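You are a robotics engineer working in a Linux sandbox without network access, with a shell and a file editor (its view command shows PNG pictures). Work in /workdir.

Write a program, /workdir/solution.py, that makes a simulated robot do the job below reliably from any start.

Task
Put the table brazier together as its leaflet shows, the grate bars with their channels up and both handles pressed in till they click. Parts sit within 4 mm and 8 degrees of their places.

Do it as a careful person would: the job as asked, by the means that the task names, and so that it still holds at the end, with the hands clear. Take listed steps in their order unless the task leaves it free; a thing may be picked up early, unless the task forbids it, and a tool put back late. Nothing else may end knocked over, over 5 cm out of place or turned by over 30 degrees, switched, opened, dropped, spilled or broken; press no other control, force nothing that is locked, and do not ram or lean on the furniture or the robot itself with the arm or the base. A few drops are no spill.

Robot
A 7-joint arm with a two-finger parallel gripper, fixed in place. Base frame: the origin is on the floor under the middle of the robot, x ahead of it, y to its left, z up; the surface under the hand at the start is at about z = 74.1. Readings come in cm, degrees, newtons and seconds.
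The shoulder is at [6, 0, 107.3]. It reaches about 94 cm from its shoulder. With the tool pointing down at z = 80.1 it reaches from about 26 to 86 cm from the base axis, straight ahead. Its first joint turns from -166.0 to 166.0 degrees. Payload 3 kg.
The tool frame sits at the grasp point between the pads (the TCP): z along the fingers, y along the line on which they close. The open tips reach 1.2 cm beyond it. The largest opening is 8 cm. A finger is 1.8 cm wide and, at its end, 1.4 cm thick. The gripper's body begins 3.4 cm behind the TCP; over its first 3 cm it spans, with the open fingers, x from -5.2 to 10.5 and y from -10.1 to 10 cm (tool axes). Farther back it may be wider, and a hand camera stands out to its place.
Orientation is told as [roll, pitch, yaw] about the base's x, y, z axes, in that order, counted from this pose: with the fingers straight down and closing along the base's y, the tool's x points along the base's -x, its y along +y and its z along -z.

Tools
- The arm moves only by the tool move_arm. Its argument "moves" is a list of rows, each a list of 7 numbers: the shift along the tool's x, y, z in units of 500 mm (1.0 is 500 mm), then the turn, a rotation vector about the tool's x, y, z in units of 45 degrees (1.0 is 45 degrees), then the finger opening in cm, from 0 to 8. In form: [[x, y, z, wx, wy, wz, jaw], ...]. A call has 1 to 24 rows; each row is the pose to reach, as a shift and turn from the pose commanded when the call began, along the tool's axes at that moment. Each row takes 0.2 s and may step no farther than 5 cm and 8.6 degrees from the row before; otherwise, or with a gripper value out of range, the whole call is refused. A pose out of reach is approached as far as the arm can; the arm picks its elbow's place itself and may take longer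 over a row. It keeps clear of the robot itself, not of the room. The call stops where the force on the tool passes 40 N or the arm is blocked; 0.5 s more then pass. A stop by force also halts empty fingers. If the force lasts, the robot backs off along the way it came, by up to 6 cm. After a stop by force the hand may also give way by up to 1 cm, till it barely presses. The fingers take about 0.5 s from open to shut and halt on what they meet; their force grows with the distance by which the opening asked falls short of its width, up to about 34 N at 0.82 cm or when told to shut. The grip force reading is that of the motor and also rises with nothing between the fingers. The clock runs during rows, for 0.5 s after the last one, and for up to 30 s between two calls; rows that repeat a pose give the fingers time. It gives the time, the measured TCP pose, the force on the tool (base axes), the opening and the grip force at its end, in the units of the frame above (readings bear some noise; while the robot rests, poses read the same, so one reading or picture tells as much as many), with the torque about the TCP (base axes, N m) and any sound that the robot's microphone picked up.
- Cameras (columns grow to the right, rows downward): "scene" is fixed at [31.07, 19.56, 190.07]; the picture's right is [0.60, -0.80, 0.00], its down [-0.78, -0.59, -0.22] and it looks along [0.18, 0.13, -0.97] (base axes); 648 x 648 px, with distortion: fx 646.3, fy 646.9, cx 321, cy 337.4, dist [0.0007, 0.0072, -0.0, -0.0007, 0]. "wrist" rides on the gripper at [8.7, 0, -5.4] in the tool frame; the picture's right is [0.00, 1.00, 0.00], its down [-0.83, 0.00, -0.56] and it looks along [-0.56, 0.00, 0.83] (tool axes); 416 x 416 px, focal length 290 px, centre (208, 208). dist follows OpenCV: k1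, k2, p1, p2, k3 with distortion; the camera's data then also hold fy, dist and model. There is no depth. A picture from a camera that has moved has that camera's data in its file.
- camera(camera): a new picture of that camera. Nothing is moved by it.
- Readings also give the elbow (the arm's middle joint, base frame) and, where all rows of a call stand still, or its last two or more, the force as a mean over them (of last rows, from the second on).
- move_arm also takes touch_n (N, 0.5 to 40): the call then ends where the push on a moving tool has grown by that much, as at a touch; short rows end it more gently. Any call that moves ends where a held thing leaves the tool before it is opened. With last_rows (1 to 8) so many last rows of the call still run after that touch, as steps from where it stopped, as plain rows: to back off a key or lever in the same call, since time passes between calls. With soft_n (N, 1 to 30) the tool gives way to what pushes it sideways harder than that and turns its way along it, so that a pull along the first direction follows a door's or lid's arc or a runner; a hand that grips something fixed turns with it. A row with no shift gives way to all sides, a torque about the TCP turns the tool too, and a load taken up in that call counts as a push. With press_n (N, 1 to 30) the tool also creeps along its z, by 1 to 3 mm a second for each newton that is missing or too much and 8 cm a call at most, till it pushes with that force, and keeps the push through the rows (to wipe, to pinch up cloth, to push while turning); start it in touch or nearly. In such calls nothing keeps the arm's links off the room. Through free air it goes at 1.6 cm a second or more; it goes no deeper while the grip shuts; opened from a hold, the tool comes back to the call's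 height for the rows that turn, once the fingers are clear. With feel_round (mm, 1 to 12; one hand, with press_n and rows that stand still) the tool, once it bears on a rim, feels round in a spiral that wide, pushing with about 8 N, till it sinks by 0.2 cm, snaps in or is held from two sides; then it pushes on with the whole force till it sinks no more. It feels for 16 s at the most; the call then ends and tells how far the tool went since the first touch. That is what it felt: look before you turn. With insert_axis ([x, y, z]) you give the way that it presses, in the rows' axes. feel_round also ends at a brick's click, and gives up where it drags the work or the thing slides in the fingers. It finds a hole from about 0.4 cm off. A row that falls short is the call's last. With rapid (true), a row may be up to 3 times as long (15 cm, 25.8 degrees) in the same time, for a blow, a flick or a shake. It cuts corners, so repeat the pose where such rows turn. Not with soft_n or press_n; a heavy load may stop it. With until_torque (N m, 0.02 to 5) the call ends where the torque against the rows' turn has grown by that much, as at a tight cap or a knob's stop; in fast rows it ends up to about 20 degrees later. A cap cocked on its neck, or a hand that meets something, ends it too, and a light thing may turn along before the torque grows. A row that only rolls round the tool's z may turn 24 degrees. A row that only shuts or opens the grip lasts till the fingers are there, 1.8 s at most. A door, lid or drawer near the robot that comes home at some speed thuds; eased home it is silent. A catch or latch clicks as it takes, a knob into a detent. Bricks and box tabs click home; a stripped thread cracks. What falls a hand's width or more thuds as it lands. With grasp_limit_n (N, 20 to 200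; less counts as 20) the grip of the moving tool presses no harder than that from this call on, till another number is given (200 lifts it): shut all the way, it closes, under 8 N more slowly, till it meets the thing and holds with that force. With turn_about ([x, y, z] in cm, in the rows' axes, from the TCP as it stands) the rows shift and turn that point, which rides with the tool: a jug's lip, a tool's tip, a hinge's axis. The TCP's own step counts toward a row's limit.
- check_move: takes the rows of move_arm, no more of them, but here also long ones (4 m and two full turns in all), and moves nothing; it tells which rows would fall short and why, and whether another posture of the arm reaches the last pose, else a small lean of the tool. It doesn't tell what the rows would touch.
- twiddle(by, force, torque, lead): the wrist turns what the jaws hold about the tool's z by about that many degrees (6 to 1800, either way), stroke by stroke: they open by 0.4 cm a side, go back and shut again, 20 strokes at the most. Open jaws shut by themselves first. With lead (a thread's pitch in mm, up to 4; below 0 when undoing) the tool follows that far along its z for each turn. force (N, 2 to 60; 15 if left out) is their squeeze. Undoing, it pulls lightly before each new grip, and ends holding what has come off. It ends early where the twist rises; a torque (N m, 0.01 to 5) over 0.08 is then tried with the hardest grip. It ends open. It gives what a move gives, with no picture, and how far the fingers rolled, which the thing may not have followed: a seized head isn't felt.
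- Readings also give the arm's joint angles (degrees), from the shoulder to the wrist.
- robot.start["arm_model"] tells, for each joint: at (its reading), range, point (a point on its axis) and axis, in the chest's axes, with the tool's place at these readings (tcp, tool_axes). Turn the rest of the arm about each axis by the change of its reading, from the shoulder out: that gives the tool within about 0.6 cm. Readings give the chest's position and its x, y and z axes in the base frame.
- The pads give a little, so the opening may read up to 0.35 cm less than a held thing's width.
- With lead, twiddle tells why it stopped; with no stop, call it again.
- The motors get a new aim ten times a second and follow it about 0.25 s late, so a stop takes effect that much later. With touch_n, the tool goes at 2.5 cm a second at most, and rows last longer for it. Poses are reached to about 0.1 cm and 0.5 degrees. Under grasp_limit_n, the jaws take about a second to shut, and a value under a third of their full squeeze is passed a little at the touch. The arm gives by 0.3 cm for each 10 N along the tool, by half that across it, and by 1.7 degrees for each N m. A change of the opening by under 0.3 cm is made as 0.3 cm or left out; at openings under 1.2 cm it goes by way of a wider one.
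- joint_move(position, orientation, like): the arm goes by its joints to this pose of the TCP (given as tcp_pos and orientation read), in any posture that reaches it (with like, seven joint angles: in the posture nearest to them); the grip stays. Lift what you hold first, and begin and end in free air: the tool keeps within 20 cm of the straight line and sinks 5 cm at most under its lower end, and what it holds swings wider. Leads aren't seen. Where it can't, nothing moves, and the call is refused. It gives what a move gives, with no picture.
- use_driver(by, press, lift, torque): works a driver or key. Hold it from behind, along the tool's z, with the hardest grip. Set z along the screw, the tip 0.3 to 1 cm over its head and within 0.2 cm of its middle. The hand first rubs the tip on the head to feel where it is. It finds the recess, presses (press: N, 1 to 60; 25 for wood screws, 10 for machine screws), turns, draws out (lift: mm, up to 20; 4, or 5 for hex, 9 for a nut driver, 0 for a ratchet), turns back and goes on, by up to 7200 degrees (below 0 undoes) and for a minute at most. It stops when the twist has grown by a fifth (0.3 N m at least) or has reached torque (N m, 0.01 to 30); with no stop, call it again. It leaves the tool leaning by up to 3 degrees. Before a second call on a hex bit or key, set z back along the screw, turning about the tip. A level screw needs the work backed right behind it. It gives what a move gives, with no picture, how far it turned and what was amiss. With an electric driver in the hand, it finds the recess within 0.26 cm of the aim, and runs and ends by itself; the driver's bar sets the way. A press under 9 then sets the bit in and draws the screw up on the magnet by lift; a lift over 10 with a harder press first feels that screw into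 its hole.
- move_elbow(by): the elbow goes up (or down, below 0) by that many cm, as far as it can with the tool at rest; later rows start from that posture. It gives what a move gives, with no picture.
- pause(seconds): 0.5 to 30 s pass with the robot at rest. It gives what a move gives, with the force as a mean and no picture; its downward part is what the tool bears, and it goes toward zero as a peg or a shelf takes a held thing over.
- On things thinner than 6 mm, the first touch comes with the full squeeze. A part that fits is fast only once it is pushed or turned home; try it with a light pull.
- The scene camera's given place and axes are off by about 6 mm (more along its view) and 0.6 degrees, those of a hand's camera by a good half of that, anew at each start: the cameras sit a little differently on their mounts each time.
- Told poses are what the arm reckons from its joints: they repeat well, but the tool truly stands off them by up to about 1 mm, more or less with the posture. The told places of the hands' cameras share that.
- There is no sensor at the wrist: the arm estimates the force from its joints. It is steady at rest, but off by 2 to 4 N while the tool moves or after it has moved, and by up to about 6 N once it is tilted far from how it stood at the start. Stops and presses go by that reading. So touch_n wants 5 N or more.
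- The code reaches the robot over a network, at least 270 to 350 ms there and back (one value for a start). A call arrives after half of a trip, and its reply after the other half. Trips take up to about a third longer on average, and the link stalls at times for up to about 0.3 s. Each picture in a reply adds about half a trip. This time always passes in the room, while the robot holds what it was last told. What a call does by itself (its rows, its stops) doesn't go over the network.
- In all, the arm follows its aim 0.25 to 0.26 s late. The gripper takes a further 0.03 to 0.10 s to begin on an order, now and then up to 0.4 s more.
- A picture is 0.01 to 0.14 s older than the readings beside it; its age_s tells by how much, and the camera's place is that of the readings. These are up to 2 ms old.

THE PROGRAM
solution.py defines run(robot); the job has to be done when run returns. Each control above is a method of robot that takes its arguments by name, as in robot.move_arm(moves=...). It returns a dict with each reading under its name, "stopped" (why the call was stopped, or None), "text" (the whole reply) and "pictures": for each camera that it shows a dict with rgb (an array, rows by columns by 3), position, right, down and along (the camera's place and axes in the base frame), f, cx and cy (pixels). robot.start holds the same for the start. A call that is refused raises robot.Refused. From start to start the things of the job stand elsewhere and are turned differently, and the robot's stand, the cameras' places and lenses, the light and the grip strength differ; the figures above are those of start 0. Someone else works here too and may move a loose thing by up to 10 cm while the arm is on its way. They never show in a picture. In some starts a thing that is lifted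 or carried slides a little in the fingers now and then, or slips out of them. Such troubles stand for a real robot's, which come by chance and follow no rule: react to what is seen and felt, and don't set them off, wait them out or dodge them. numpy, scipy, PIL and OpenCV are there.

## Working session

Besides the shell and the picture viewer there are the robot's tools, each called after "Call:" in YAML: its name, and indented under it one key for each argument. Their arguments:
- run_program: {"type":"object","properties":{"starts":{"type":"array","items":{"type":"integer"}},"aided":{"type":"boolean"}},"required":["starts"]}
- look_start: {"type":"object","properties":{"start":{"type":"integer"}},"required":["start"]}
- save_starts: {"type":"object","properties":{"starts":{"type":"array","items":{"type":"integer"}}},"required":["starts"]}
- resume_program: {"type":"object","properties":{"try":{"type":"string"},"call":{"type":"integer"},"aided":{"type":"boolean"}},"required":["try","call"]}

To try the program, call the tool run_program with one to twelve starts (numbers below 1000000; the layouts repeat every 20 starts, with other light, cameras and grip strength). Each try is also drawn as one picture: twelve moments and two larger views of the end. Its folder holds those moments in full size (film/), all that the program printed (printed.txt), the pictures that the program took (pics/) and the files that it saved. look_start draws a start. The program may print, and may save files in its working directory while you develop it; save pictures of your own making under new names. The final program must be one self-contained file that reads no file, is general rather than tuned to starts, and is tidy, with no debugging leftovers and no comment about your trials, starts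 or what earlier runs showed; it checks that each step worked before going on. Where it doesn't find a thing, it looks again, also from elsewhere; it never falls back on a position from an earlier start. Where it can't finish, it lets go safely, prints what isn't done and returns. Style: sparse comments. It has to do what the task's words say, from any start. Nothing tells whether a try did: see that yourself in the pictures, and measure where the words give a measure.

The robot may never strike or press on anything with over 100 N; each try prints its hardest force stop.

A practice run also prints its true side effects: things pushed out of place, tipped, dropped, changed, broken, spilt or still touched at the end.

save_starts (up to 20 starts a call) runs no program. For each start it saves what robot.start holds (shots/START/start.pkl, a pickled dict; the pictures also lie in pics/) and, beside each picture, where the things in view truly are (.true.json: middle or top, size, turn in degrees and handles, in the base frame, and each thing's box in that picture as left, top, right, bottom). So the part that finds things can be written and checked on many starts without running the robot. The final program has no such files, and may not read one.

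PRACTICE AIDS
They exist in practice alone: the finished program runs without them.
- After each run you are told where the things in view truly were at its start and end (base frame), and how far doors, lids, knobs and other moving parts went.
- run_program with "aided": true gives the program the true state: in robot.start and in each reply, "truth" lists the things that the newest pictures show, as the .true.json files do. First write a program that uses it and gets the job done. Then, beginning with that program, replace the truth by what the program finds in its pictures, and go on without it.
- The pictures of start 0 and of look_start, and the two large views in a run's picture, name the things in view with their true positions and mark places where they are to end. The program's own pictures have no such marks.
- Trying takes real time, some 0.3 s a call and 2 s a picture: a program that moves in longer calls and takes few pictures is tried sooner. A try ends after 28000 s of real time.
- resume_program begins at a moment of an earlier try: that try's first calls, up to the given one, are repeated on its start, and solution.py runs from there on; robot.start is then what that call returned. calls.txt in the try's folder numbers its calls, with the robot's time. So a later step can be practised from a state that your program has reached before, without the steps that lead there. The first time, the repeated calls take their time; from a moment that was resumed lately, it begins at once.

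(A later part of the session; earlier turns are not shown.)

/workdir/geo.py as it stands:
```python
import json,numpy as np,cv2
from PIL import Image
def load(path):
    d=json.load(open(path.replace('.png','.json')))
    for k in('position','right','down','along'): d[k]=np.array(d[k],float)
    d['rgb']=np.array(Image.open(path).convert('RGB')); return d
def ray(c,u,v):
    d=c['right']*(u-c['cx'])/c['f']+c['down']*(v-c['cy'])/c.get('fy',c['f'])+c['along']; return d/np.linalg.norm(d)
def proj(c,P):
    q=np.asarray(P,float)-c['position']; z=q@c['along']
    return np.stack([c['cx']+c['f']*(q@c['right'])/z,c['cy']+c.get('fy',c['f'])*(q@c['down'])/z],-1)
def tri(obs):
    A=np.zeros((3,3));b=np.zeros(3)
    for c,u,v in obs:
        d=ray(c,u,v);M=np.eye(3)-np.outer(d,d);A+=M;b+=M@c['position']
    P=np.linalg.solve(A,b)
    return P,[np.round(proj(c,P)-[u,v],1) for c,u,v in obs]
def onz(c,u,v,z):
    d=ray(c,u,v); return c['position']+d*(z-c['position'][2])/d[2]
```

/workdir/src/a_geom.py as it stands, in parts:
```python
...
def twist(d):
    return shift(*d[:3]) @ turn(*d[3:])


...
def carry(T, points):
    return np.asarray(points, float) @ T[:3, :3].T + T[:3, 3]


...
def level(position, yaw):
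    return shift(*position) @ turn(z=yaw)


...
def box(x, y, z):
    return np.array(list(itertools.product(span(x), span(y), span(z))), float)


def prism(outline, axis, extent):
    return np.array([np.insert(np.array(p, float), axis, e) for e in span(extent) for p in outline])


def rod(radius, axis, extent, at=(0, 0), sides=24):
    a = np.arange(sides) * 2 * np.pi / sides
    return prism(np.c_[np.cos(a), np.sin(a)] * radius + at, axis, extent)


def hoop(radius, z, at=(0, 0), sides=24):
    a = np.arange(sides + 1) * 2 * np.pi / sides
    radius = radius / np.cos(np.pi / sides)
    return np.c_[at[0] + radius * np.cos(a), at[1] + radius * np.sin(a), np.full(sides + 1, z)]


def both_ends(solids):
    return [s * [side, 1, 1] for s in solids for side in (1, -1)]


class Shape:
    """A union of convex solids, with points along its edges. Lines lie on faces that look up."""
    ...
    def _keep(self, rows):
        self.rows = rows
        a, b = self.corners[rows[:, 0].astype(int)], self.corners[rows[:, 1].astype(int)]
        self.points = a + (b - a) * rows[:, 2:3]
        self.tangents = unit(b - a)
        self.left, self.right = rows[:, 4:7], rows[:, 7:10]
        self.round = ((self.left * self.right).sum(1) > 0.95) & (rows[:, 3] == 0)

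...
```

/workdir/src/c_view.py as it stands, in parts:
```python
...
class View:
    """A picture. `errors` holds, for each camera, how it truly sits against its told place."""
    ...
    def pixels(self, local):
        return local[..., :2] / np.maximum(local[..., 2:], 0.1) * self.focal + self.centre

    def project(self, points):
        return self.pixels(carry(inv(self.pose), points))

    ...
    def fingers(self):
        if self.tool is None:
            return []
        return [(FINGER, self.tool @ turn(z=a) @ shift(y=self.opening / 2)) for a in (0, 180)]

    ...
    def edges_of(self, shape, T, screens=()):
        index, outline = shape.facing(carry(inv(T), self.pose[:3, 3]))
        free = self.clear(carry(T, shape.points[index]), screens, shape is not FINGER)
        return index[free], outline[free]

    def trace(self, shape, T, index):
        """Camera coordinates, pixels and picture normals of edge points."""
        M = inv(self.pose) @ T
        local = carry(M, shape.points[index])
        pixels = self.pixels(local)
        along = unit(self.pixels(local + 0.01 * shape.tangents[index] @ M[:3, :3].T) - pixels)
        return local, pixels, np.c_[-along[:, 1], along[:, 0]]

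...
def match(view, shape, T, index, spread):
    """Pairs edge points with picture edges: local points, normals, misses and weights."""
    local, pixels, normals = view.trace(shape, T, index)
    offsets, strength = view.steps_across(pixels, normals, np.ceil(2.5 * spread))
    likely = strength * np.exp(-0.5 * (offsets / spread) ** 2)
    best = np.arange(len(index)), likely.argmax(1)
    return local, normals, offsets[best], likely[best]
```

View /workdir/v/a.png

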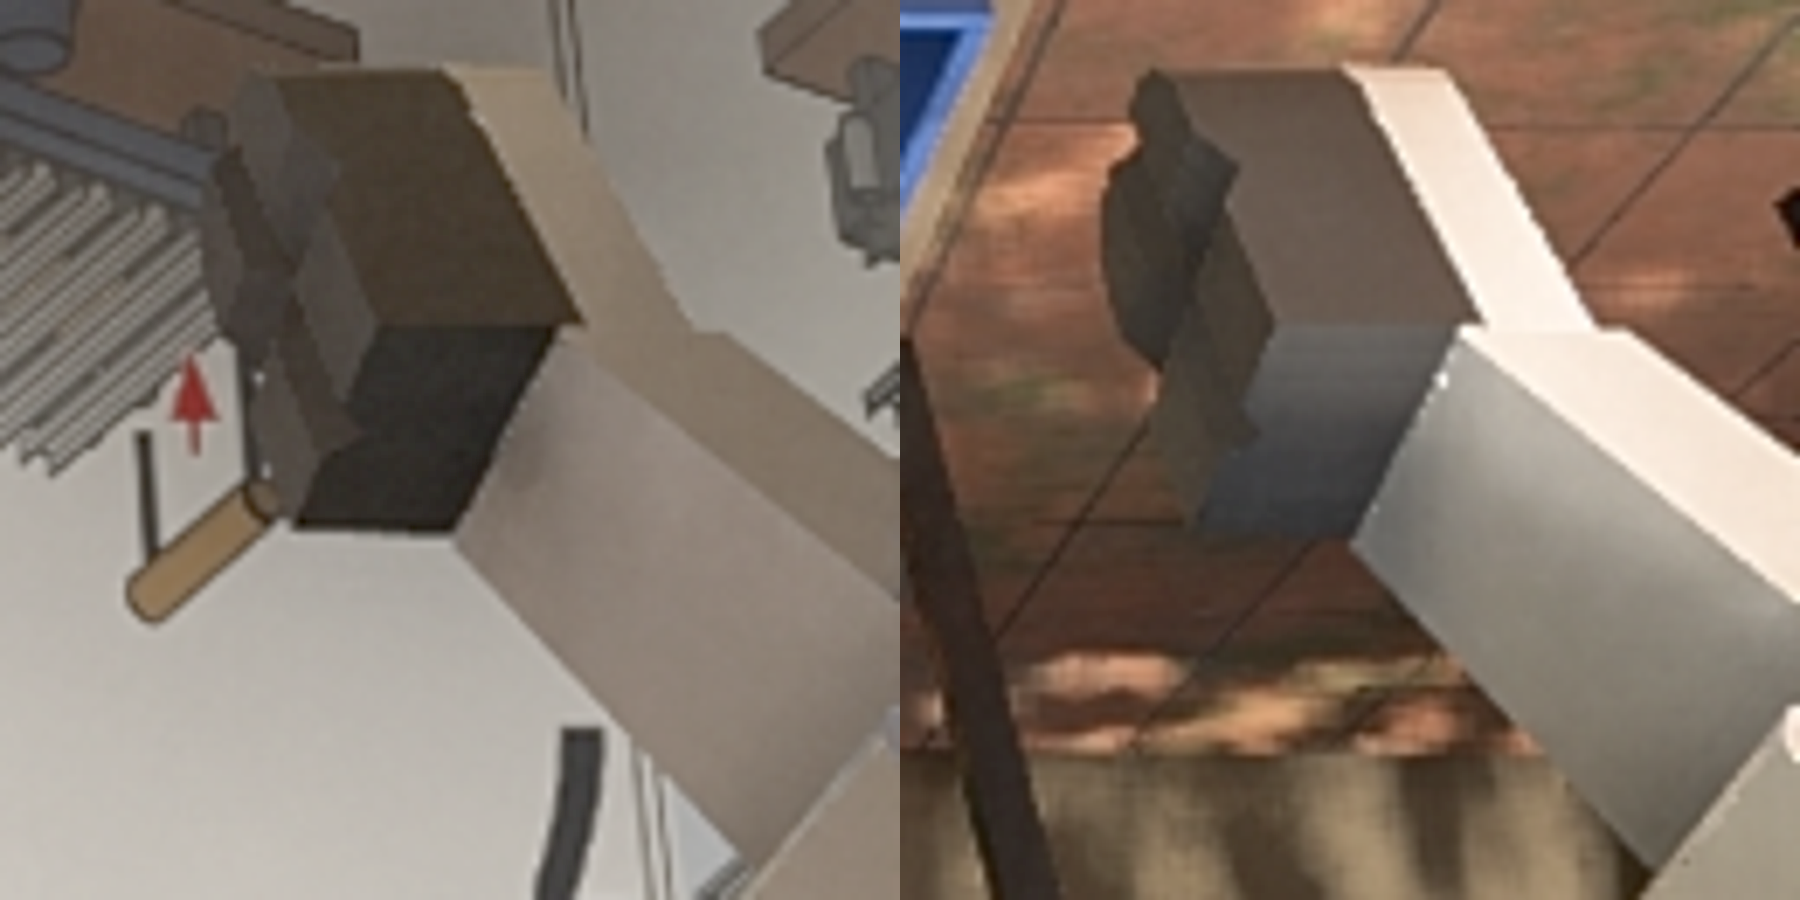

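```bash
cd /workdir; cat > dev/dimfit.py <<'E'
import sys,glob,json,pickle,os
sys.path.insert(0,'/workdir')
from geo import load
exec(open('/workdir/src/a_geom.py').read());exec(open('/workdir/src/c_view.py').read())
D=dict(bu=15.5,bf=-10.75,bb=10.75,bh=1.6,pu=13.95,pf=-5.0,pb=9.7,wall=.3,floor=5.9,bot=5.5,rim=9.9,su=14.7,sv=2.25,sd=4,sr=.8,sh=9.9,si=.38,sc=.3,so=.6,sb=6.5,
 rv=-8,ro=2.2,ri=1.95,rh=2.0,ki=10.7,ko=12.95,ke=12.7,kv=-7.9,kwo=1.65,kwi=1.4,kt=8.5,kf=7.2,kb=6.8,
 bayv=2.3,pitch=6,bwi=2.35,bwo=2.55,bli=5.15,blo=5.35,bayh=.3,
 cf=-3.8,cb=8.4,cu=12.6,cwi=.35,cwo=.7,cwt=.52,cch=.4,cft=9.9,cff=8.0,cbf=8.8,cth=.4,
 fx=.9,fy0=0.,fy1=.95,fy2=1.42,fz0=-.45,fz1=1.15,fa=.85,fb=1.55,fc=1.7,fd=2.4,
 cr=1.75,cri=1.45,ch=3.2,gw=.25,gf=.25,ge=.25,mh=3.45,mn=2.3,mt=.2,mb=.2,mp=3.,mw=.25,
 aw=.85,ah=1.5,ash=.75,ab=.15,at=.12,ai=.15,aib=.1,ais=.8,hl=5,hr=.9,hz=7.7,hd=4,hlr=.3,pr=.65,ph=2.,pri=.4,
 kl=5,kw=2.2,kh=2.,
 m0=0,m1=0,m2=0,m3=0,m4=0,m5=0)
objs={'pan':('pan',66.3,18.7,74.0,-83),'cup':('cup',49.1,-5,74.9,0),'gut':('gut',42.5,15.6,74.9,-86),'c1':('comb',46.9,15.9,74.9,-86),'c2':('comb',50.6,16.2,74.9,-86),
 'b1':('brick',51,-15.3,74.9,96),'b2':('brick',58.5,-14.6,74.9,96),'b3':('brick',66.1,-13.8,74.9,96),'h1':('handle',70.2,-2.9,74.9,6),'h2':('handle',58.6,-4.0,74.9,6)}
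for i in range(5): objs[f'a{i}']=('bar',40.8+3.4*i,49+.075*i,76.1,91.2)
for k,v in objs.items():
    for n,x in zip('xyzw',v[1:]): D[k+'_'+n]=x
class NS(dict): __getattr__=dict.__getitem__
def build(kind,d):
    d=NS(d)
    if kind=='pan':
        iu=d.pu-d.wall;f=d.pf+d.wall;b=d.pb-d.wall
        S=[box(d.bu,(d.bf,d.bb),(0,d.bh)),box(iu,(f,b),(d.bot,d.floor)),box(iu,(d.pf,f),(d.bot,d.rim)),box(iu,(b,d.pb),(d.bot,d.rim)),rod(d.ro,2,(d.bh,d.rh),(0,d.rv))]
        H=[box((iu,d.pu),(d.pf,d.pb),(d.bot,d.rim))];L=[]
        for s in(-1,1):
            H.append(rod(d.sr,2,(d.sb,d.sh),(d.su,d.sv+s*d.sd)));L+=[hoop(d.si,d.sh-d.sc,(d.su,d.sv+s*d.sd),12)]
            H.append(box((d.ki,d.ko),(d.kv+s*d.kwi,d.kv+s*d.kwo),(d.kf,d.kt)))
            for v,fl in((d.cf,d.cff),(d.cb,d.cbf)):
                H.append(prism([(v+s*d.cwi,fl),(v+s*d.cwo,fl),(v+s*d.cwo,d.cft),(v+s*d.cwt,d.cft),(v+s*d.cwi,d.cft-d.cch)],0,(d.cu,iu)))
            for u in(d.pitch/2,d.pitch*1.5):
                z=(d.floor,d.floor+d.bayh)
                H+=[box((u+s*d.bwi,u+s*d.bwo),(d.bayv-d.blo,d.bayv+d.blo),z),box((u-d.bwi,u+d.bwi),(d.bayv+s*d.bli,d.bayv+s*d.blo),z)]
        for v,fl in((d.cf,d.cff),(d.cb,d.cbf)): H.append(box((d.cu,iu),(v-d.cwo,v+d.cwo),(fl-d.cth,fl)))
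        H+=[box((d.ki,d.ko),(d.kv-d.kwo,d.pf),(d.kb,d.kf)),box((d.ke,d.ko),(d.kv-d.kwi,d.kv+d.kwi),(d.kf,d.kt))]
        return S+both_ends(H),[hoop(d.ri,d.rh,(0,d.rv))]
    if kind=='finger':
        return [box(d.fx,(d.fy0,d.fy1-.012),(d.fz0,d.fz1)),box(d.fx,(d.fy1,d.fy2),(d.fz0,d.fz1)),prism([(d.fa,d.fz0),(d.fb,d.fz0),(d.fc,-2.2),(d.fd,-2.2)],0,d.fx)],[]
    if kind=='cup': return [rod(d.cr,2,(0,d.ch))],[hoop(d.cri,d.ch)]
    if kind=='brick': return [box(d.kl,d.kw,(0,d.kh))],[]
    if kind=='gut': return [box(12.5,1.2,(0,d.gf)),box(12.5,(1.2-d.gw,1.2),(d.gf,1.8)),box(12.5,(-1.2+d.gw,-1.2),(d.gf,1.8))]+both_ends([box((12.5-d.ge,12.5),1.2-d.gw,(d.gf,1.8))]),[]
    if kind=='comb':
        T=[prism([(x-d.mp/2+d.mb,d.mn),(min(x+d.mp/2-d.mb,13.5),d.mn),(x+d.mt if x<13 else 13.5,d.mh),(x-d.mt,d.mh)],1,d.mw) for x in (np.arange(5)+.5)*d.mp]
        return [box(13.5,d.mw,(0,d.mn))]+both_ends(T),[]
    if kind=='bar':
        h=[prism([(d.ab,0),(d.aw,d.ash),(d.aw-d.at,d.ais),(d.aib,d.ai)],0,9.5),prism([(d.aw,d.ash),(d.aw,d.ah),(d.aw-d.at,d.ah),(d.aw-d.at,d.ais)],0,9.5)]
        return h+[x*[1,-1,1] for x in h]+[prism([(d.ab,0),(d.aib,d.ai),(-d.aib,d.ai),(-d.ab,0)],0,9.5)],[]
    if kind=='handle':
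        return [rod(d.hr,0,d.hl,(0,d.hz))]+both_ends([rod(d.hlr,2,(0,d.hz),(d.hd,0)),rod(d.pr,2,(0,d.ph),(d.hd,0))]),both_ends([hoop(d.pri,d.ph,(d.hd,0),12)])
if os.path.exists('dev/D.json'): D.update(json.load(open('dev/D.json')))
errors={'wrist':np.eye(4)}
files=sorted(glob.glob('runs/002_*/pics/*wrist.png'))[1:-1]+sorted(glob.glob('runs/004_*/pics/*wrist.png'))[1:]
V=[View(load(f),'wrist',errors) for f in files]
def pose(k,d): return level([d[k+'_x'],d[k+'_y'],d[k+'_z']],d[k+'_w'])
def mount(d): return twist([d[f'm{i}'] for i in range(6)])
kinds=['pan','finger','cup','brick','gut','comb','bar','handle']
def setup():
    global SH,FINGER,OB
    SH={k:Shape(*build(k,D),step=.15 if k=='finger' else .35) for k in kinds};FINGER=SH['finger'];errors['wrist']=mount(D)
    OB=[]
    for v in V:
        for k,o in objs.items():
            idx,_=v.edges_of(SH[o[0]],pose(k,D),[(SH[p[0]],pose(j,D)) for j,p in objs.items() if j!=k])
            if len(idx) and np.linalg.norm(v.pose[:3,3]-pose(k,D)[:3,3])<38: OB.append((v,o[0],k,idx))
        for _,T in v.fingers(): OB.append((v,'finger',T,v.edges_of(FINGER,T)[0]))
def step(free,spread,sig=.3):
    errors['wrist']=mount(D)
    for k in kinds:
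        s,l=build(k,D);SH[k].corners=np.vstack(s+l);SH[k]._keep(SH[k].rows)
    ms=[]
    for v,kind,k,idx in OB:
        loc,n,e,w=match(v,SH[kind],pose(k,D) if isinstance(k,str) else k,idx,spread);ms.append((v.pixels(loc)+n*e[:,None],n,np.sqrt(w)*(.3 if kind=='finger' else 1)))
    def res(d):
        errors['wrist']=mount(d);P={}
        for k in kinds:
            s,l=build(k,d);c=np.vstack(s+l);r=SH[k].rows;P[k]=c[r[:,0].astype(int)]*(1-r[:,2:3])+c[r[:,1].astype(int)]*r[:,2:3]
        Ts={k:pose(k,d) for k in objs}
        return np.concatenate([((v.project(carry(Ts[k] if isinstance(k,str) else k,P[kind][idx]))-q)*n).sum(1)*w for (v,kind,k,idx),(q,n,w) in zip(OB,ms)])
    r=res(D);J=np.array([(res({**D,k:D[k]+1e-3})-r)/1e-3 for k in free]).T
    dx=np.linalg.solve(J.T@J+np.eye(len(free))*30/sig**2,-J.T@r)
    for k,x in zip(free,dx): D[k]+=x
    w=np.concatenate([m[2] for m in ms])**2
    return np.sqrt((r**2).sum()/w.sum()),w.mean(),np.abs(dx).max()
def draw(ids,out,S=900):
    ims=[]
    for i,bx in ids:
        v=V[i];x0,y0,w=bx or (0,0,416);k=S/w
        im=cv2.resize((255*(v.rgb[y0:y0+w,x0:x0+w]/255.)**.65).astype(np.uint8),(S,S),interpolation=cv2.INTER_CUBIC)
        for vv,kind,key,idx in OB:
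            if vv is v:
                for p in v.trace(SH[kind],pose(key,D) if isinstance(key,str) else key,idx)[1]: cv2.circle(im,tuple(int(x) for x in ((p+.5-[x0,y0])*k-.5)*16),20,(0,255,0),-1,cv2.LINE_AA,4)
        ims.append(im)
    n=2 if len(ims)<=4 else 3
    cv2.imwrite(out,np.vstack([np.hstack(ims[i:i+n]) for i in range(0,len(ims),n)])[...,::-1])
E
cat > t4.py <<'E'
exec(open('dev/dimfit.py').read())
# rough mount from hand-picked socket points
from scipy.optimize import least_squares
off=[(0,0),(640,0),(1280,0),(0,640),(640,640),(1280,640)]
tr=[[(0,119,309),(1,717,340),(2,1529,326),(5,1562,1051)],[(0,130,412),(2,1541,495),(5,1719,1070)],[(0,529,309),(1,1220,340),(3,407,964),(4,1019,1068)],[(0,518,412),(3,394,1137),(4,830,1088)],[(0,324,217),(1,968,193),(3,57,766)],[(1,717,294),(2,1548,235),(5,1497,1033)],[(1,1225,294),(3,391,872),(4,1102,1044)],[(2,1561,551),(5,1787,1066)]]
P0=np.array([[14.7,-1.7,9.9],[14.7,6.2,9.9],[-14.7,-1.7,9.9],[-14.7,6.2,9.9],[0,-8,2],[14,-5,9.9],[-14,-5,9.9],[14,9.7,9.9]])
def f(x):
    errors['wrist']=twist(x[:6]);P=carry(pose('pan',D),P0+x[6:].reshape(-1,3))
    return np.r_[np.concatenate([V[i].project(p)-((np.array([a,b])-off[i])*416/640-.5) for p,t in zip(P,tr) for i,a,b in t]),x[:6]]
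r=least_squares(f,np.zeros(6+P0.size));print(r.x[:6].round(2),(P0+r.x[6:].reshape(-1,3)).round(2),r.fun.std())
for i in range(6):D[f'm{i}']=r.x[i]
json.dump(D,open('dev/D.json','w'))
setup();draw([(2,None),(20,None),(23,None),(28,None)],'v/a.png',800)
E
time python3 t4.py
```

```text
[-0.13  0.22 -1.04  0.18 -0.24 -0.08] [[ 14.58  -1.7    9.99]
 [ 14.59   6.37   9.9 ]
 [-14.64  -1.78  10.01]
 [-14.74   6.33   9.84]
 [ -0.07  -8.06   2.79]
 [ 13.73  -4.91  10.07]
 [-13.84  -5.01  10.1 ]
 [ 13.83   9.82   9.84]] 0.4441339400619084
real	0m4.191s
user	0m4.961s
sys	0m0.387s
```

View /workdir/v/a.png

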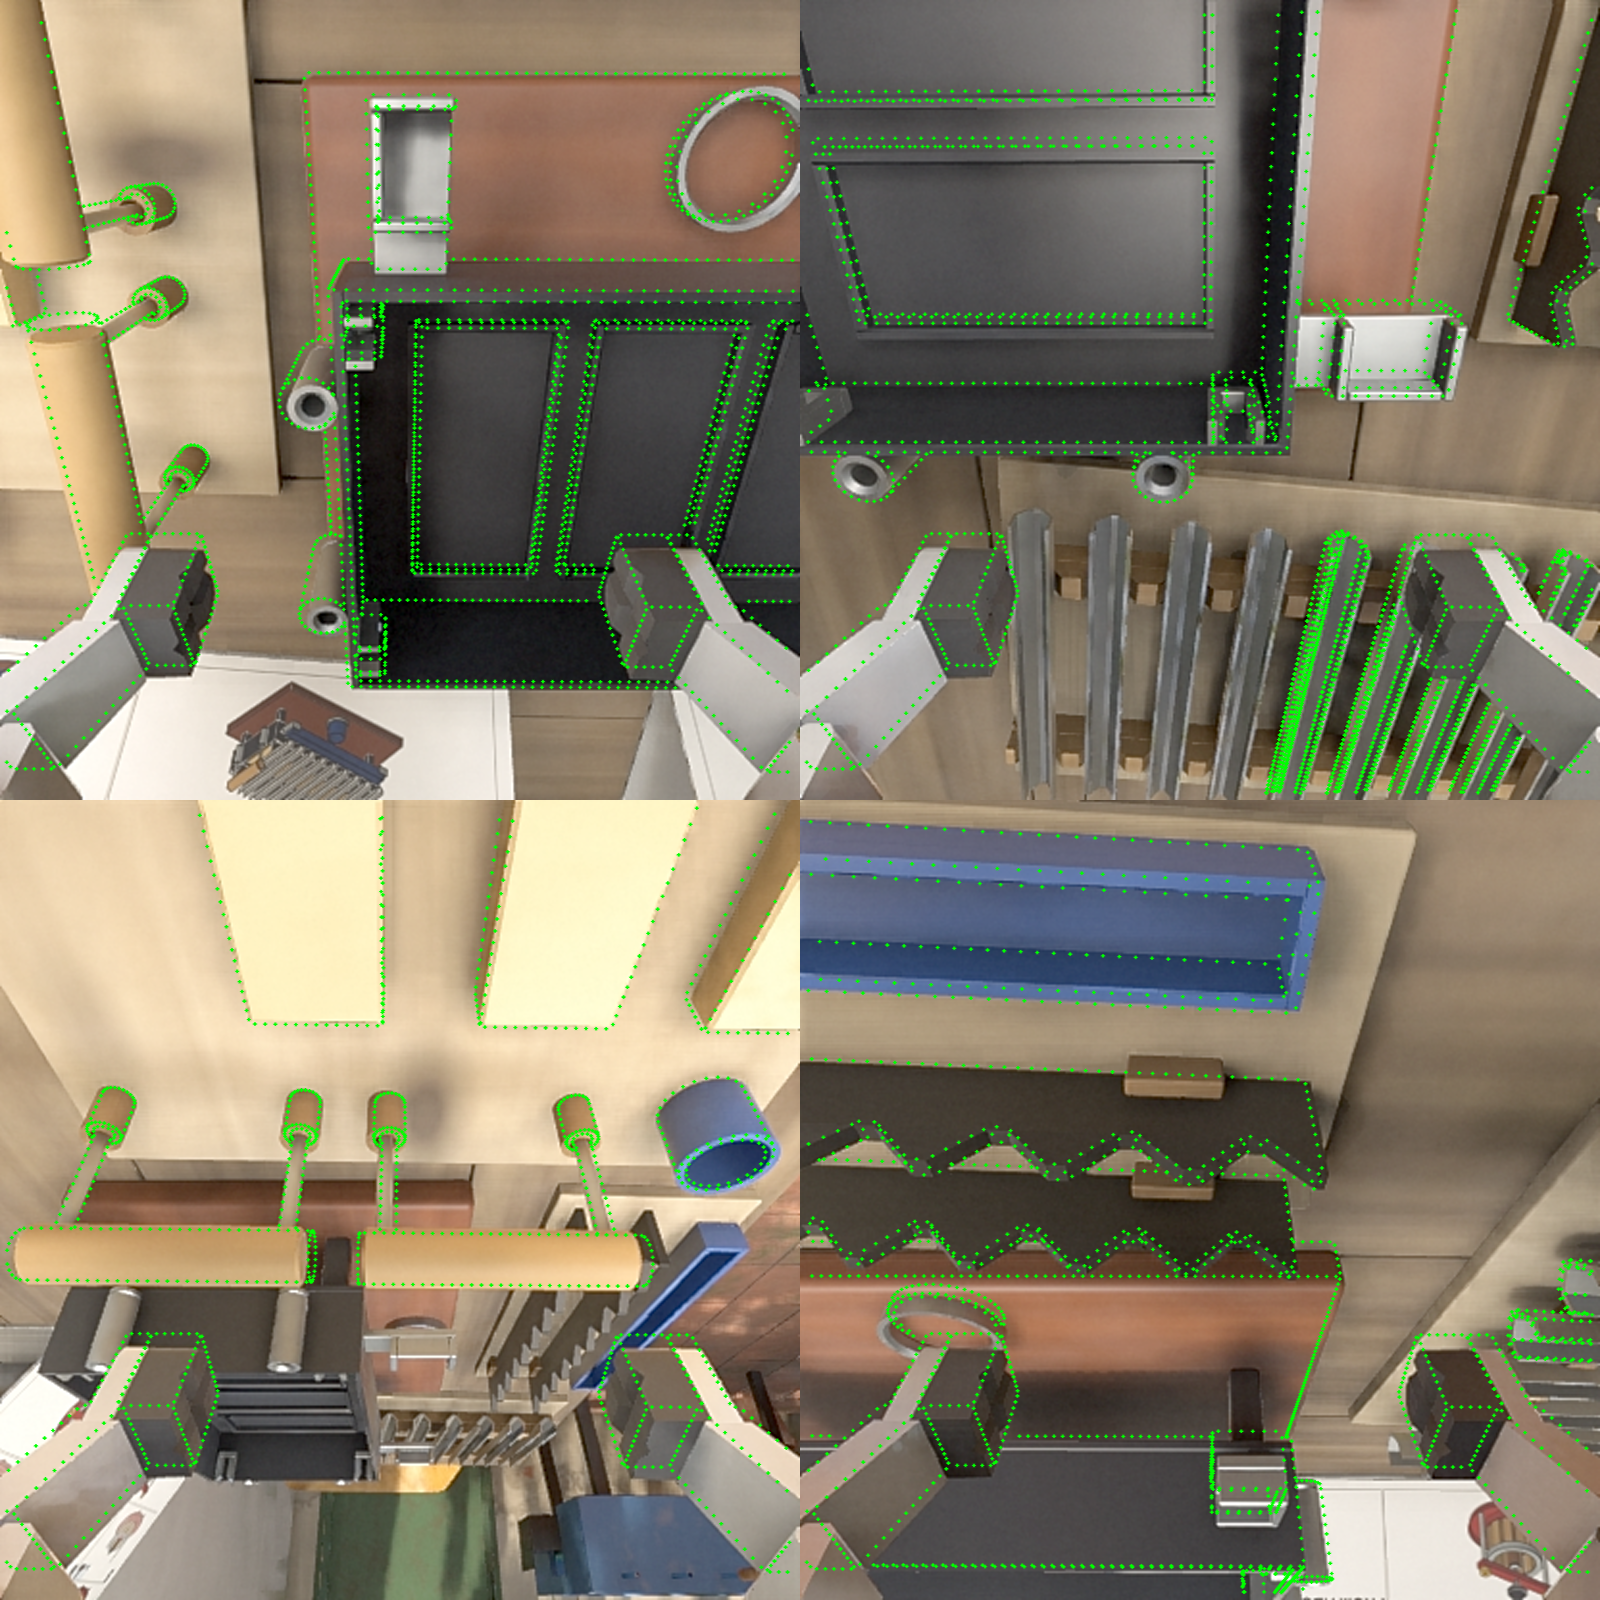

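```bash
cd /workdir; sed -i 's/hoop(d.si,d.sh-d.sc,/hoop(d.so,d.sh,/' dev/dimfit.py
python3 - <<'E'
s=open('/workdir/dev/dimfit.py').read()
s=s.replace("m0=0,m1=0","foc=0,m0=0,m1=0").replace("def mount(d): return twist","def mount(d):\n    for v in V: v.focal=np.array([289.5,289.5])*(1+d['foc']/100)\n    return twist")
open('/workdir/dev/dimfit.py','w').write(s)
E
cat > t4.py <<'E'
exec(open('dev/dimfit.py').read())
D.update(bh=2.1,rh=2.7,kt=8.9,kf=7.6,kb=7.2,floor=6.3,bot=5.9,hl=4.8,cu=12.85,cf=-3.7,cb=8.5,pf=-4.95,pb=9.8,pu=13.85,su=14.65,sv=2.3,mb=.25,mn=2.45,m2=-.9,fz0=-.65,fz1=.95)
fixed=['si','sc','cup_w','bb','kl','kw','kh','mp','mw','pitch','cth']
free=[k for k in D if k not in fixed]
for sp in(4,4,3,2.5,2,1.5,1.2,1,1,.8,.8):
    if sp in(4,2,1.2): setup()
    print(step(free,sp))
setup()
print({k:round(float(v),2) for k,v in D.items()})
json.dump(D,open('dev/D.json','w'))
draw([(20,(150,120,220)),(21,(130,130,160)),(13,(50,120,220)),(16,(110,60,260)),(30,(80,130,200)),(28,(130,100,160)),(25,(100,120,180)),(17,(130,110,180)),(23,(270,250,146))],'v/a.png',600)
E
time python3 t4.py
```

```text
(np.float64(1.4789989522094293), np.float64(0.7181577599298189), np.float64(0.22903995870333652))
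(np.float64(1.1556086774814096), np.float64(0.7509391633982422), np.float64(0.1952660589367986))
(np.float64(0.9114364886054784), np.float64(0.7418413661268531), np.float64(0.11743828263292311))
(np.float64(0.7954002990355902), np.float64(0.733793154931026), np.float64(0.07641871733470994))
(np.float64(0.7087609588659829), np.float64(0.7175954877580576), np.float64(0.05568496061468153))
(np.float64(0.6265953673900118), np.float64(0.6888560172659649), np.float64(0.040563331833667254))
(np.float64(0.5664997762432661), np.float64(0.6566920402051458), np.float64(0.03784350006952983))
(np.float64(0.5140649811938052), np.float64(0.6305194261603292), np.float64(0.027819981993377565))
(np.float64(0.506876889747091), np.float64(0.6320251209927987), np.float64(0.01608139137770851))
(np.float64(0.45133518762841457), np.float64(0.5936410105520646), np.float64(0.014481707065904584))
(np.float64(0.44741692803330974), np.float64(0.5947788774335362), np.float64(0.012564984837762094))
{'bu': 15.59, 'bf': -10.64, 'bb': 10.75, 'bh': 1.53, 'pu': 13.9, 'pf': -5.04, 'pb': 9.57, 'wall': 0.3, 'floor': 5.67, 'bot': 5.54, 'rim': 9.63, 'su': 14.59, 'sv': 2.27, 'sd': 4.0, 'sr': 0.71, 'sh': 9.64, 'si': 0.38, 'sc': 0.3, 'so': 0.6, 'sb': 6.2, 'rv': -8.01, 'ro': 2.1, 'ri': 2.04, 'rh': 2.23, 'ki': 10.81, 'ko': 12.91, 'ke': 12.65, 'kv': -7.93, 'kwo': 1.55, 'kwi': 1.33, 'kt': 8.43, 'kf': 7.5, 'kb': 7.13, 'bayv': 2.29, 'pitch': 6.0, 'bwi': 2.35, 'bwo': 2.45, 'bli': 5.21, 'blo': 5.39, 'bayh': 0.4, 'cf': -3.63, 'cb': 8.4, 'cu': 12.89, 'cwi': 0.3, 'cwo': 0.71, 'cwt': 0.5, 'cch': 0.36, 'cft': 9.63, 'cff': 7.85, 'cbf': 8.2, 'cth': 0.4, 'fx': 0.87, 'fy0': -0.0, 'fy1': 0.95, 'fy2': 1.44, 'fz0': -0.53, 'fz1': 0.97, 'fa': 0.84, 'fb': 1.57, 'fc': 1.42, 'fd': 2.68, 'cr': 1.9, 'cri': 1.57, 'ch': 3.06, 'gw': 0.29, 'gf':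 0.29, 'ge': 0.29, 'mh': 3.35, 'mn': 2.3, 'mt': 0.22, 'mb': 0.24, 'mp': 3.0, 'mw': 0.25, 'aw': 0.8, 'ah': 1.39, 'ash': 0.54, 'ab': 0.17, 'at': 0.01, 'ai': 0.14, 'aib': 0.16, 'ais': 0.61, 'hl': 4.62, 'hr': 1.04, 'hz': 7.59, 'hd': 4.0, 'hlr': 0.29, 'pr': 0.8, 'ph': 2.17, 'pri': 0.45, 'kl': 5.0, 'kw': 2.2, 'kh': 2.0, 'foc': -0.01, 'm0': -0.14, 'm1': 0.14, 'm2': -0.89, 'm3': 0.21, 'm4': -0.28, 'm5': -0.07, 'pan_x': 66.29, 'pan_y': 18.74, 'pan_z': 74.26, 'pan_w': -82.91, 'cup_x': 49.13, 'cup_y': -4.97, 'cup_z': 75.03, 'cup_w': 0.0, 'gut_x': 42.45, 'gut_y': 15.63, 'gut_z': 74.87, 'gut_w': -85.84, 'c1_x': 46.84, 'c1_y': 15.95, 'c1_z': 74.98, 'c1_w': -85.83, 'c2_x': 50.64, 'c2_y': 16.23, 'c2_z': 74.99, 'c2_w': -85.83, 'b1_x': 50.95, 'b1_y': -15.37, 'b1_z': 74.72, 'b1_w': 95.41, 'b2_x': 58.54, 'b2_y': -14.61, 'b2_z': 74.72, 'b2_w': 95.67, 'b3_x': 66.1, 'b3_y': -13.86, 'b3_z': 74.74, 'b3_w': 95.62, 'h1_x': 70.23, 'h1_y': -2.89, 'h1_z': 74.91, 'h1_w': 5.7, 'h2_x': 58.78, 'h2_y': -4.02, 'h2_z': 74.91, 'h2_w': 5.61, 'a0_x': 40.79, 'a0_y': 49.0, 'a0_z': 76.06, 'a0_w': 91.19, 'a1_x': 44.2, 'a1_y': 49.07, 'a1_z': 76.07, 'a1_w': 91.25, 'a2_x': 47.63, 'a2_y': 49.14, 'a2_z': 76.09, 'a2_w': 91.19, 'a3_x': 50.98, 'a3_y': 49.23, 'a3_z': 76.0, 'a3_w': 91.18, 'a4_x': 54.39, 'a4_y': 49.3, 'a4_z': 76.07, 'a4_w': 91.2}
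real	0m39.499s
user	0m44.437s
sys	0m1.548s
```

View /workdir/v/a.png

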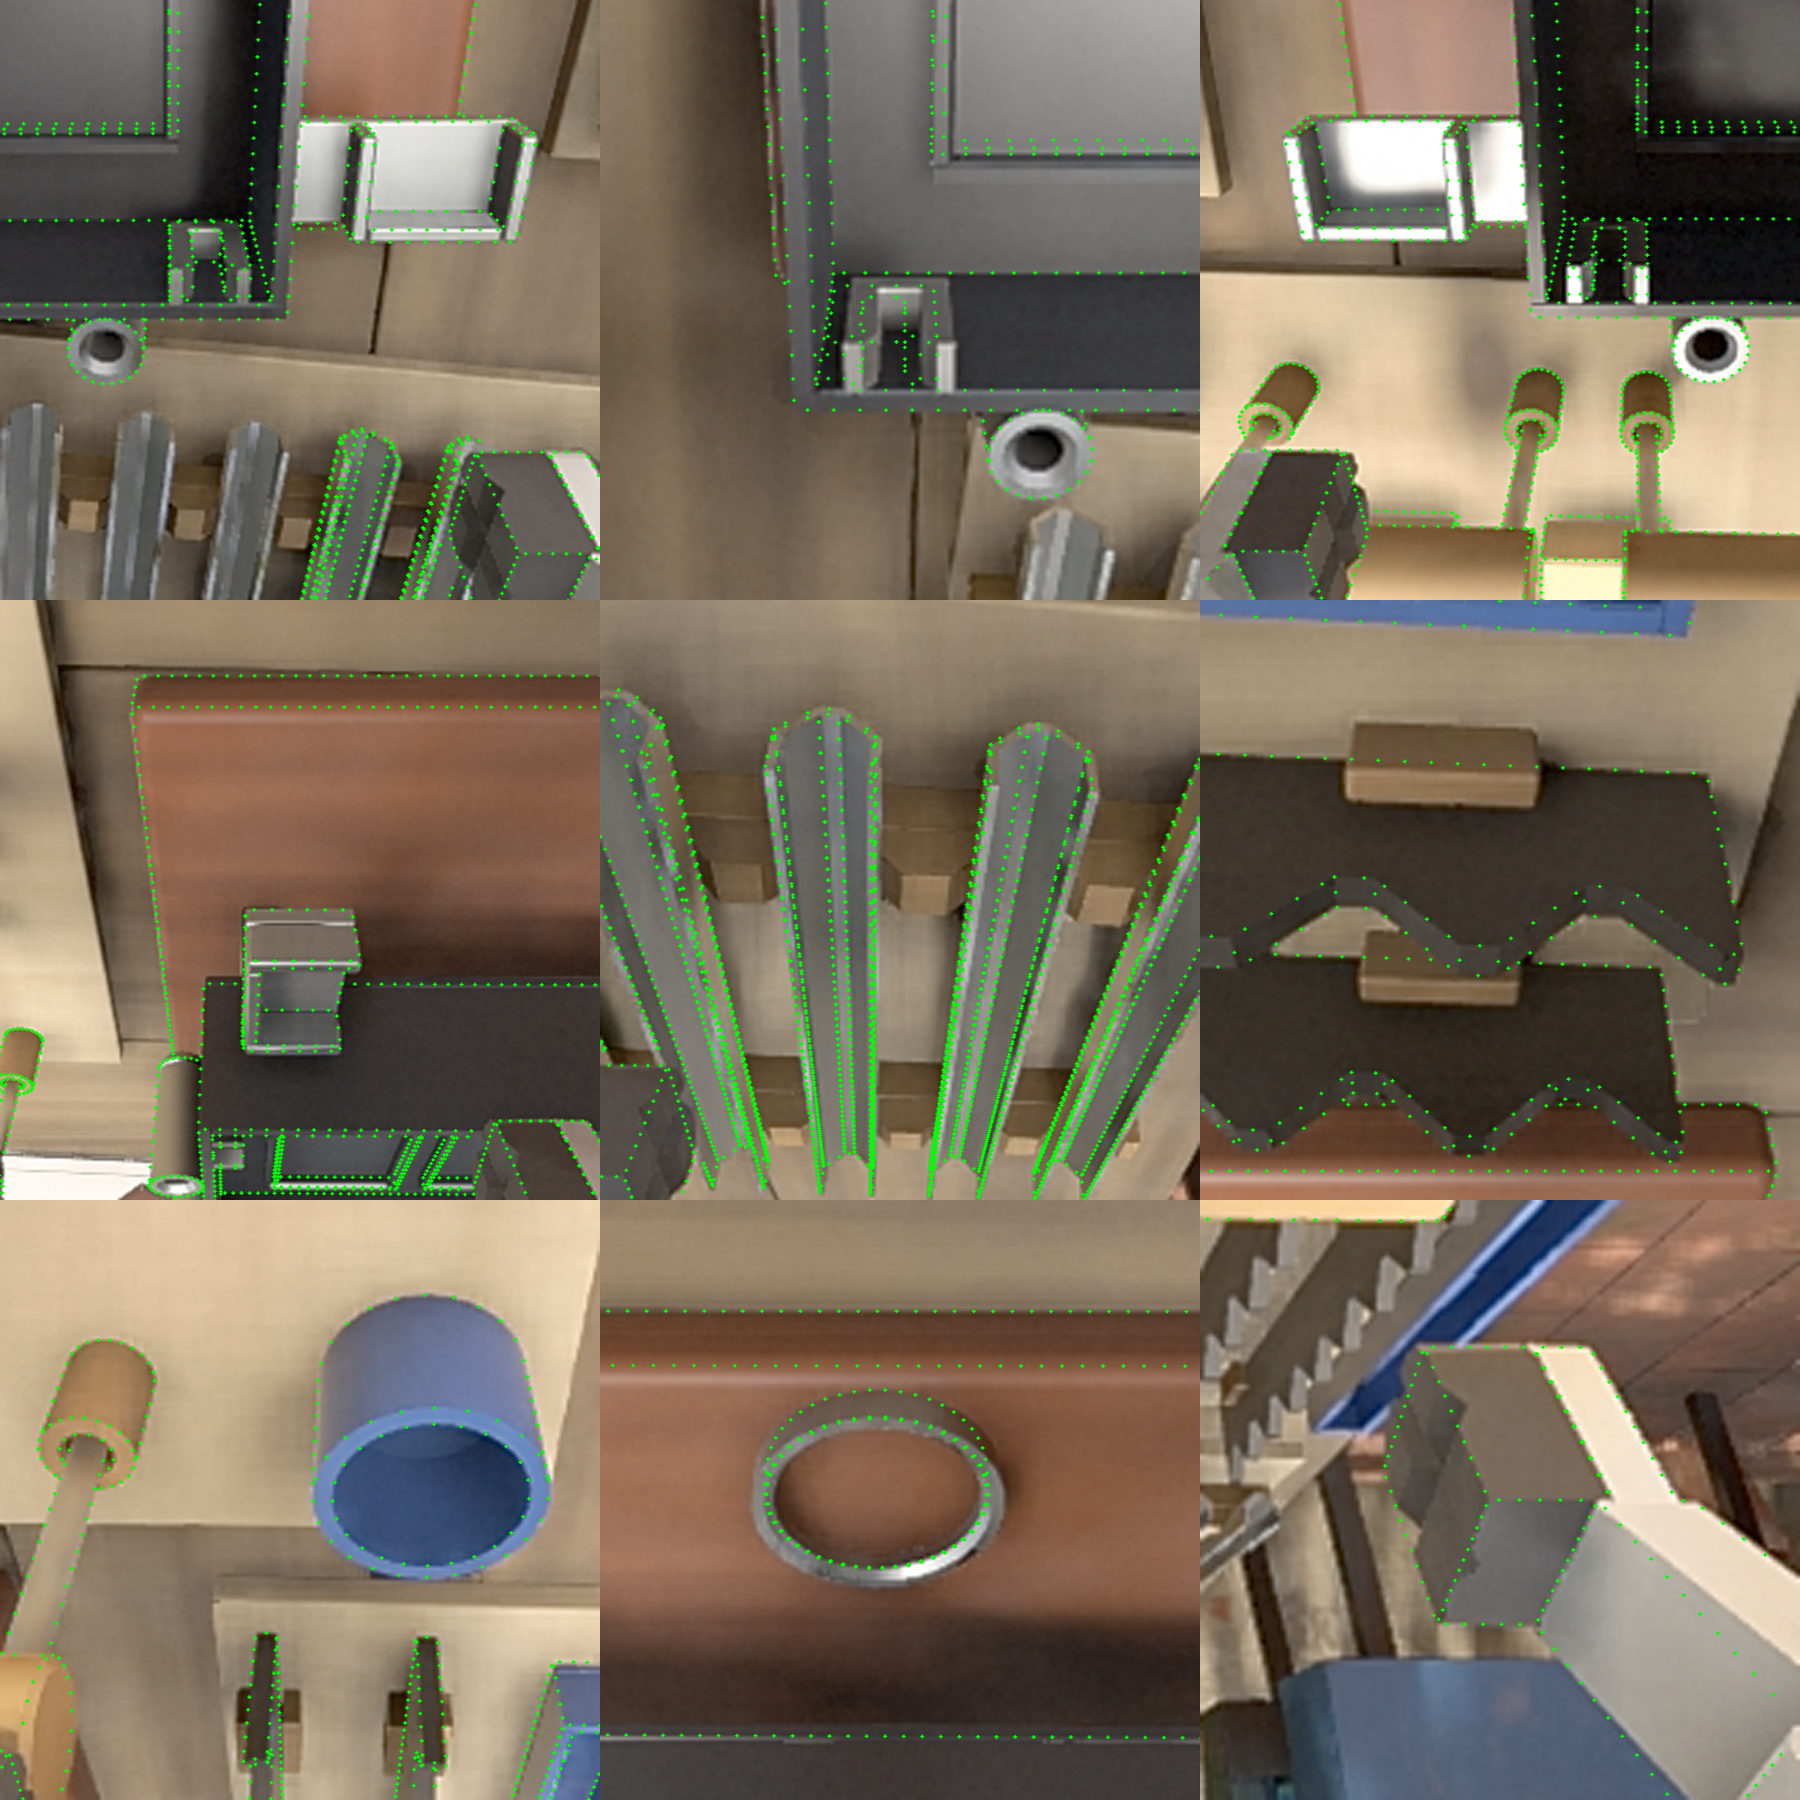

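```bash
cd /workdir; cat > t4.py <<'E'
exec(open('dev/dimfit.py').read())
for k in 'bh floor bot rim sh sb rh kt kf kb cft cff cbf'.split(): D[k]+=.27
D['pan_z']-=.27
D.update(pitch=6.2,bwi=2.4,bwo=2.6,ro=2.3,ri=2.07,at=.12,aw=.85,ah=1.5,ash=.7,ais=.75,aib=.12,cbf=8.7,fc=2.1,fd=2.85,fb=1.6,bot=5.6,bh=1.9,cwi=.35,rim=9.9,so=.52,sr=.72)
fixed=['si','sc','cup_w','bb','mp','mw','cth','rim','at','ro','ri']
free=[k for k in D if k not in fixed]
for sp in(2,1.5,1.2,1,1,.8,.8,.7,.7):
    if sp in(4,2,1.2): setup()
    step(free+(['ro','ri'] if sp<1 else []),sp)
setup()
print(' '.join(f'{k}={float(v):.2f}' for k,v in D.items() if '_' not in k or k.endswith('_z')))
json.dump(D,open('dev/D2.json','w'))
draw([(20,(100,60,260)),(21,(130,130,160)),(30,(120,140,130)),(23,(270,250,146))],'v/a.png',600)
im=cv2.imread('runs/003_start2/pics/007_wrist.png')[::-1,::-1].copy()
src=(np.float32([[450,621],[988,610],[969,948],[470,963]]))*416/1300-.5
H=cv2.getPerspectiveTransform(src,np.float32([[0,0],[31.4,0],[31.4,21.5],[0,21.5]])*25+25)
w=cv2.warpPerspective(im,H,(835,600),flags=cv2.INTER_CUBIC);w=(255*(w/255.)**.7).astype(np.uint8);w2=w.copy()
for v in(10.75,-8.25,-7.95,9.6,-5.05,2.27+5,2.27-5): cv2.line(w2,(0,int(25+(10.75-v)*25)),(835,int(25+(10.75-v)*25)),(0,255,0))
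for u in range(-12,13,3): cv2.line(w2,(int(25+(15.7+u)*25),0),(int(25+(15.7+u)*25),40),(0,255,0))
cv2.imwrite('v/a.png',np.hstack([cv2.imread('v/a.png'),np.vstack([w,w2])]))
E
time python3 t4.py
```

```text
bu=15.58 bf=-10.63 bb=10.75 bh=1.83 pu=13.90 pf=-5.02 pb=9.58 wall=0.29 floor=5.93 bot=5.55 rim=9.90 su=14.60 sv=2.28 sd=4.00 sr=0.71 sh=9.91 si=0.38 sc=0.30 so=0.52 sb=6.47 rv=-7.93 ro=2.32 ri=2.08 rh=2.63 ki=10.81 ko=12.91 ke=12.65 kv=-7.93 kwo=1.55 kwi=1.33 kt=8.70 kf=7.77 kb=7.40 bayv=2.28 pitch=6.20 bwi=2.37 bwo=2.57 bli=5.19 blo=5.37 bayh=0.48 cf=-3.62 cb=8.40 cu=12.90 cwi=0.30 cwo=0.71 cwt=0.50 cch=0.35 cft=9.90 cff=8.11 cbf=8.52 cth=0.40 fx=0.86 fy0=-0.01 fy1=0.95 fy2=1.44 fz0=-0.53 fz1=0.99 fa=0.83 fb=1.57 fc=1.87 fd=2.69 cr=1.90 cri=1.57 ch=3.05 gw=0.29 gf=0.29 ge=0.29 mh=3.34 mn=2.29 mt=0.22 mb=0.23 mp=3.00 mw=0.25 aw=0.84 ah=1.49 ash=0.59 ab=0.20 at=0.12 ai=0.15 aib=0.14 ais=0.69 hl=4.62 hr=1.04 hz=7.59 hd=4.00 hlr=0.29 pr=0.80 ph=2.17 pri=0.45 kl=5.01 kw=2.20 kh=1.73 foc=-0.14 m0=-0.15 m1=0.14 m2=-0.85 m3=0.20 m4=-0.27 m5=-0.07 pan_z=73.98 cup_z=75.03 gut_z=74.87 c1_z=74.98 c2_z=74.99 b1_z=74.98 b2_z=74.99 b3_z=75.00 h1_z=74.91 h2_z=74.91 a0_z=76.08 a1_z=76.09 a2_z=76.07 a3_z=76.09 a4_z=76.08
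real	0m28.033s
user	0m31.491s
sys	0m0.919s
```

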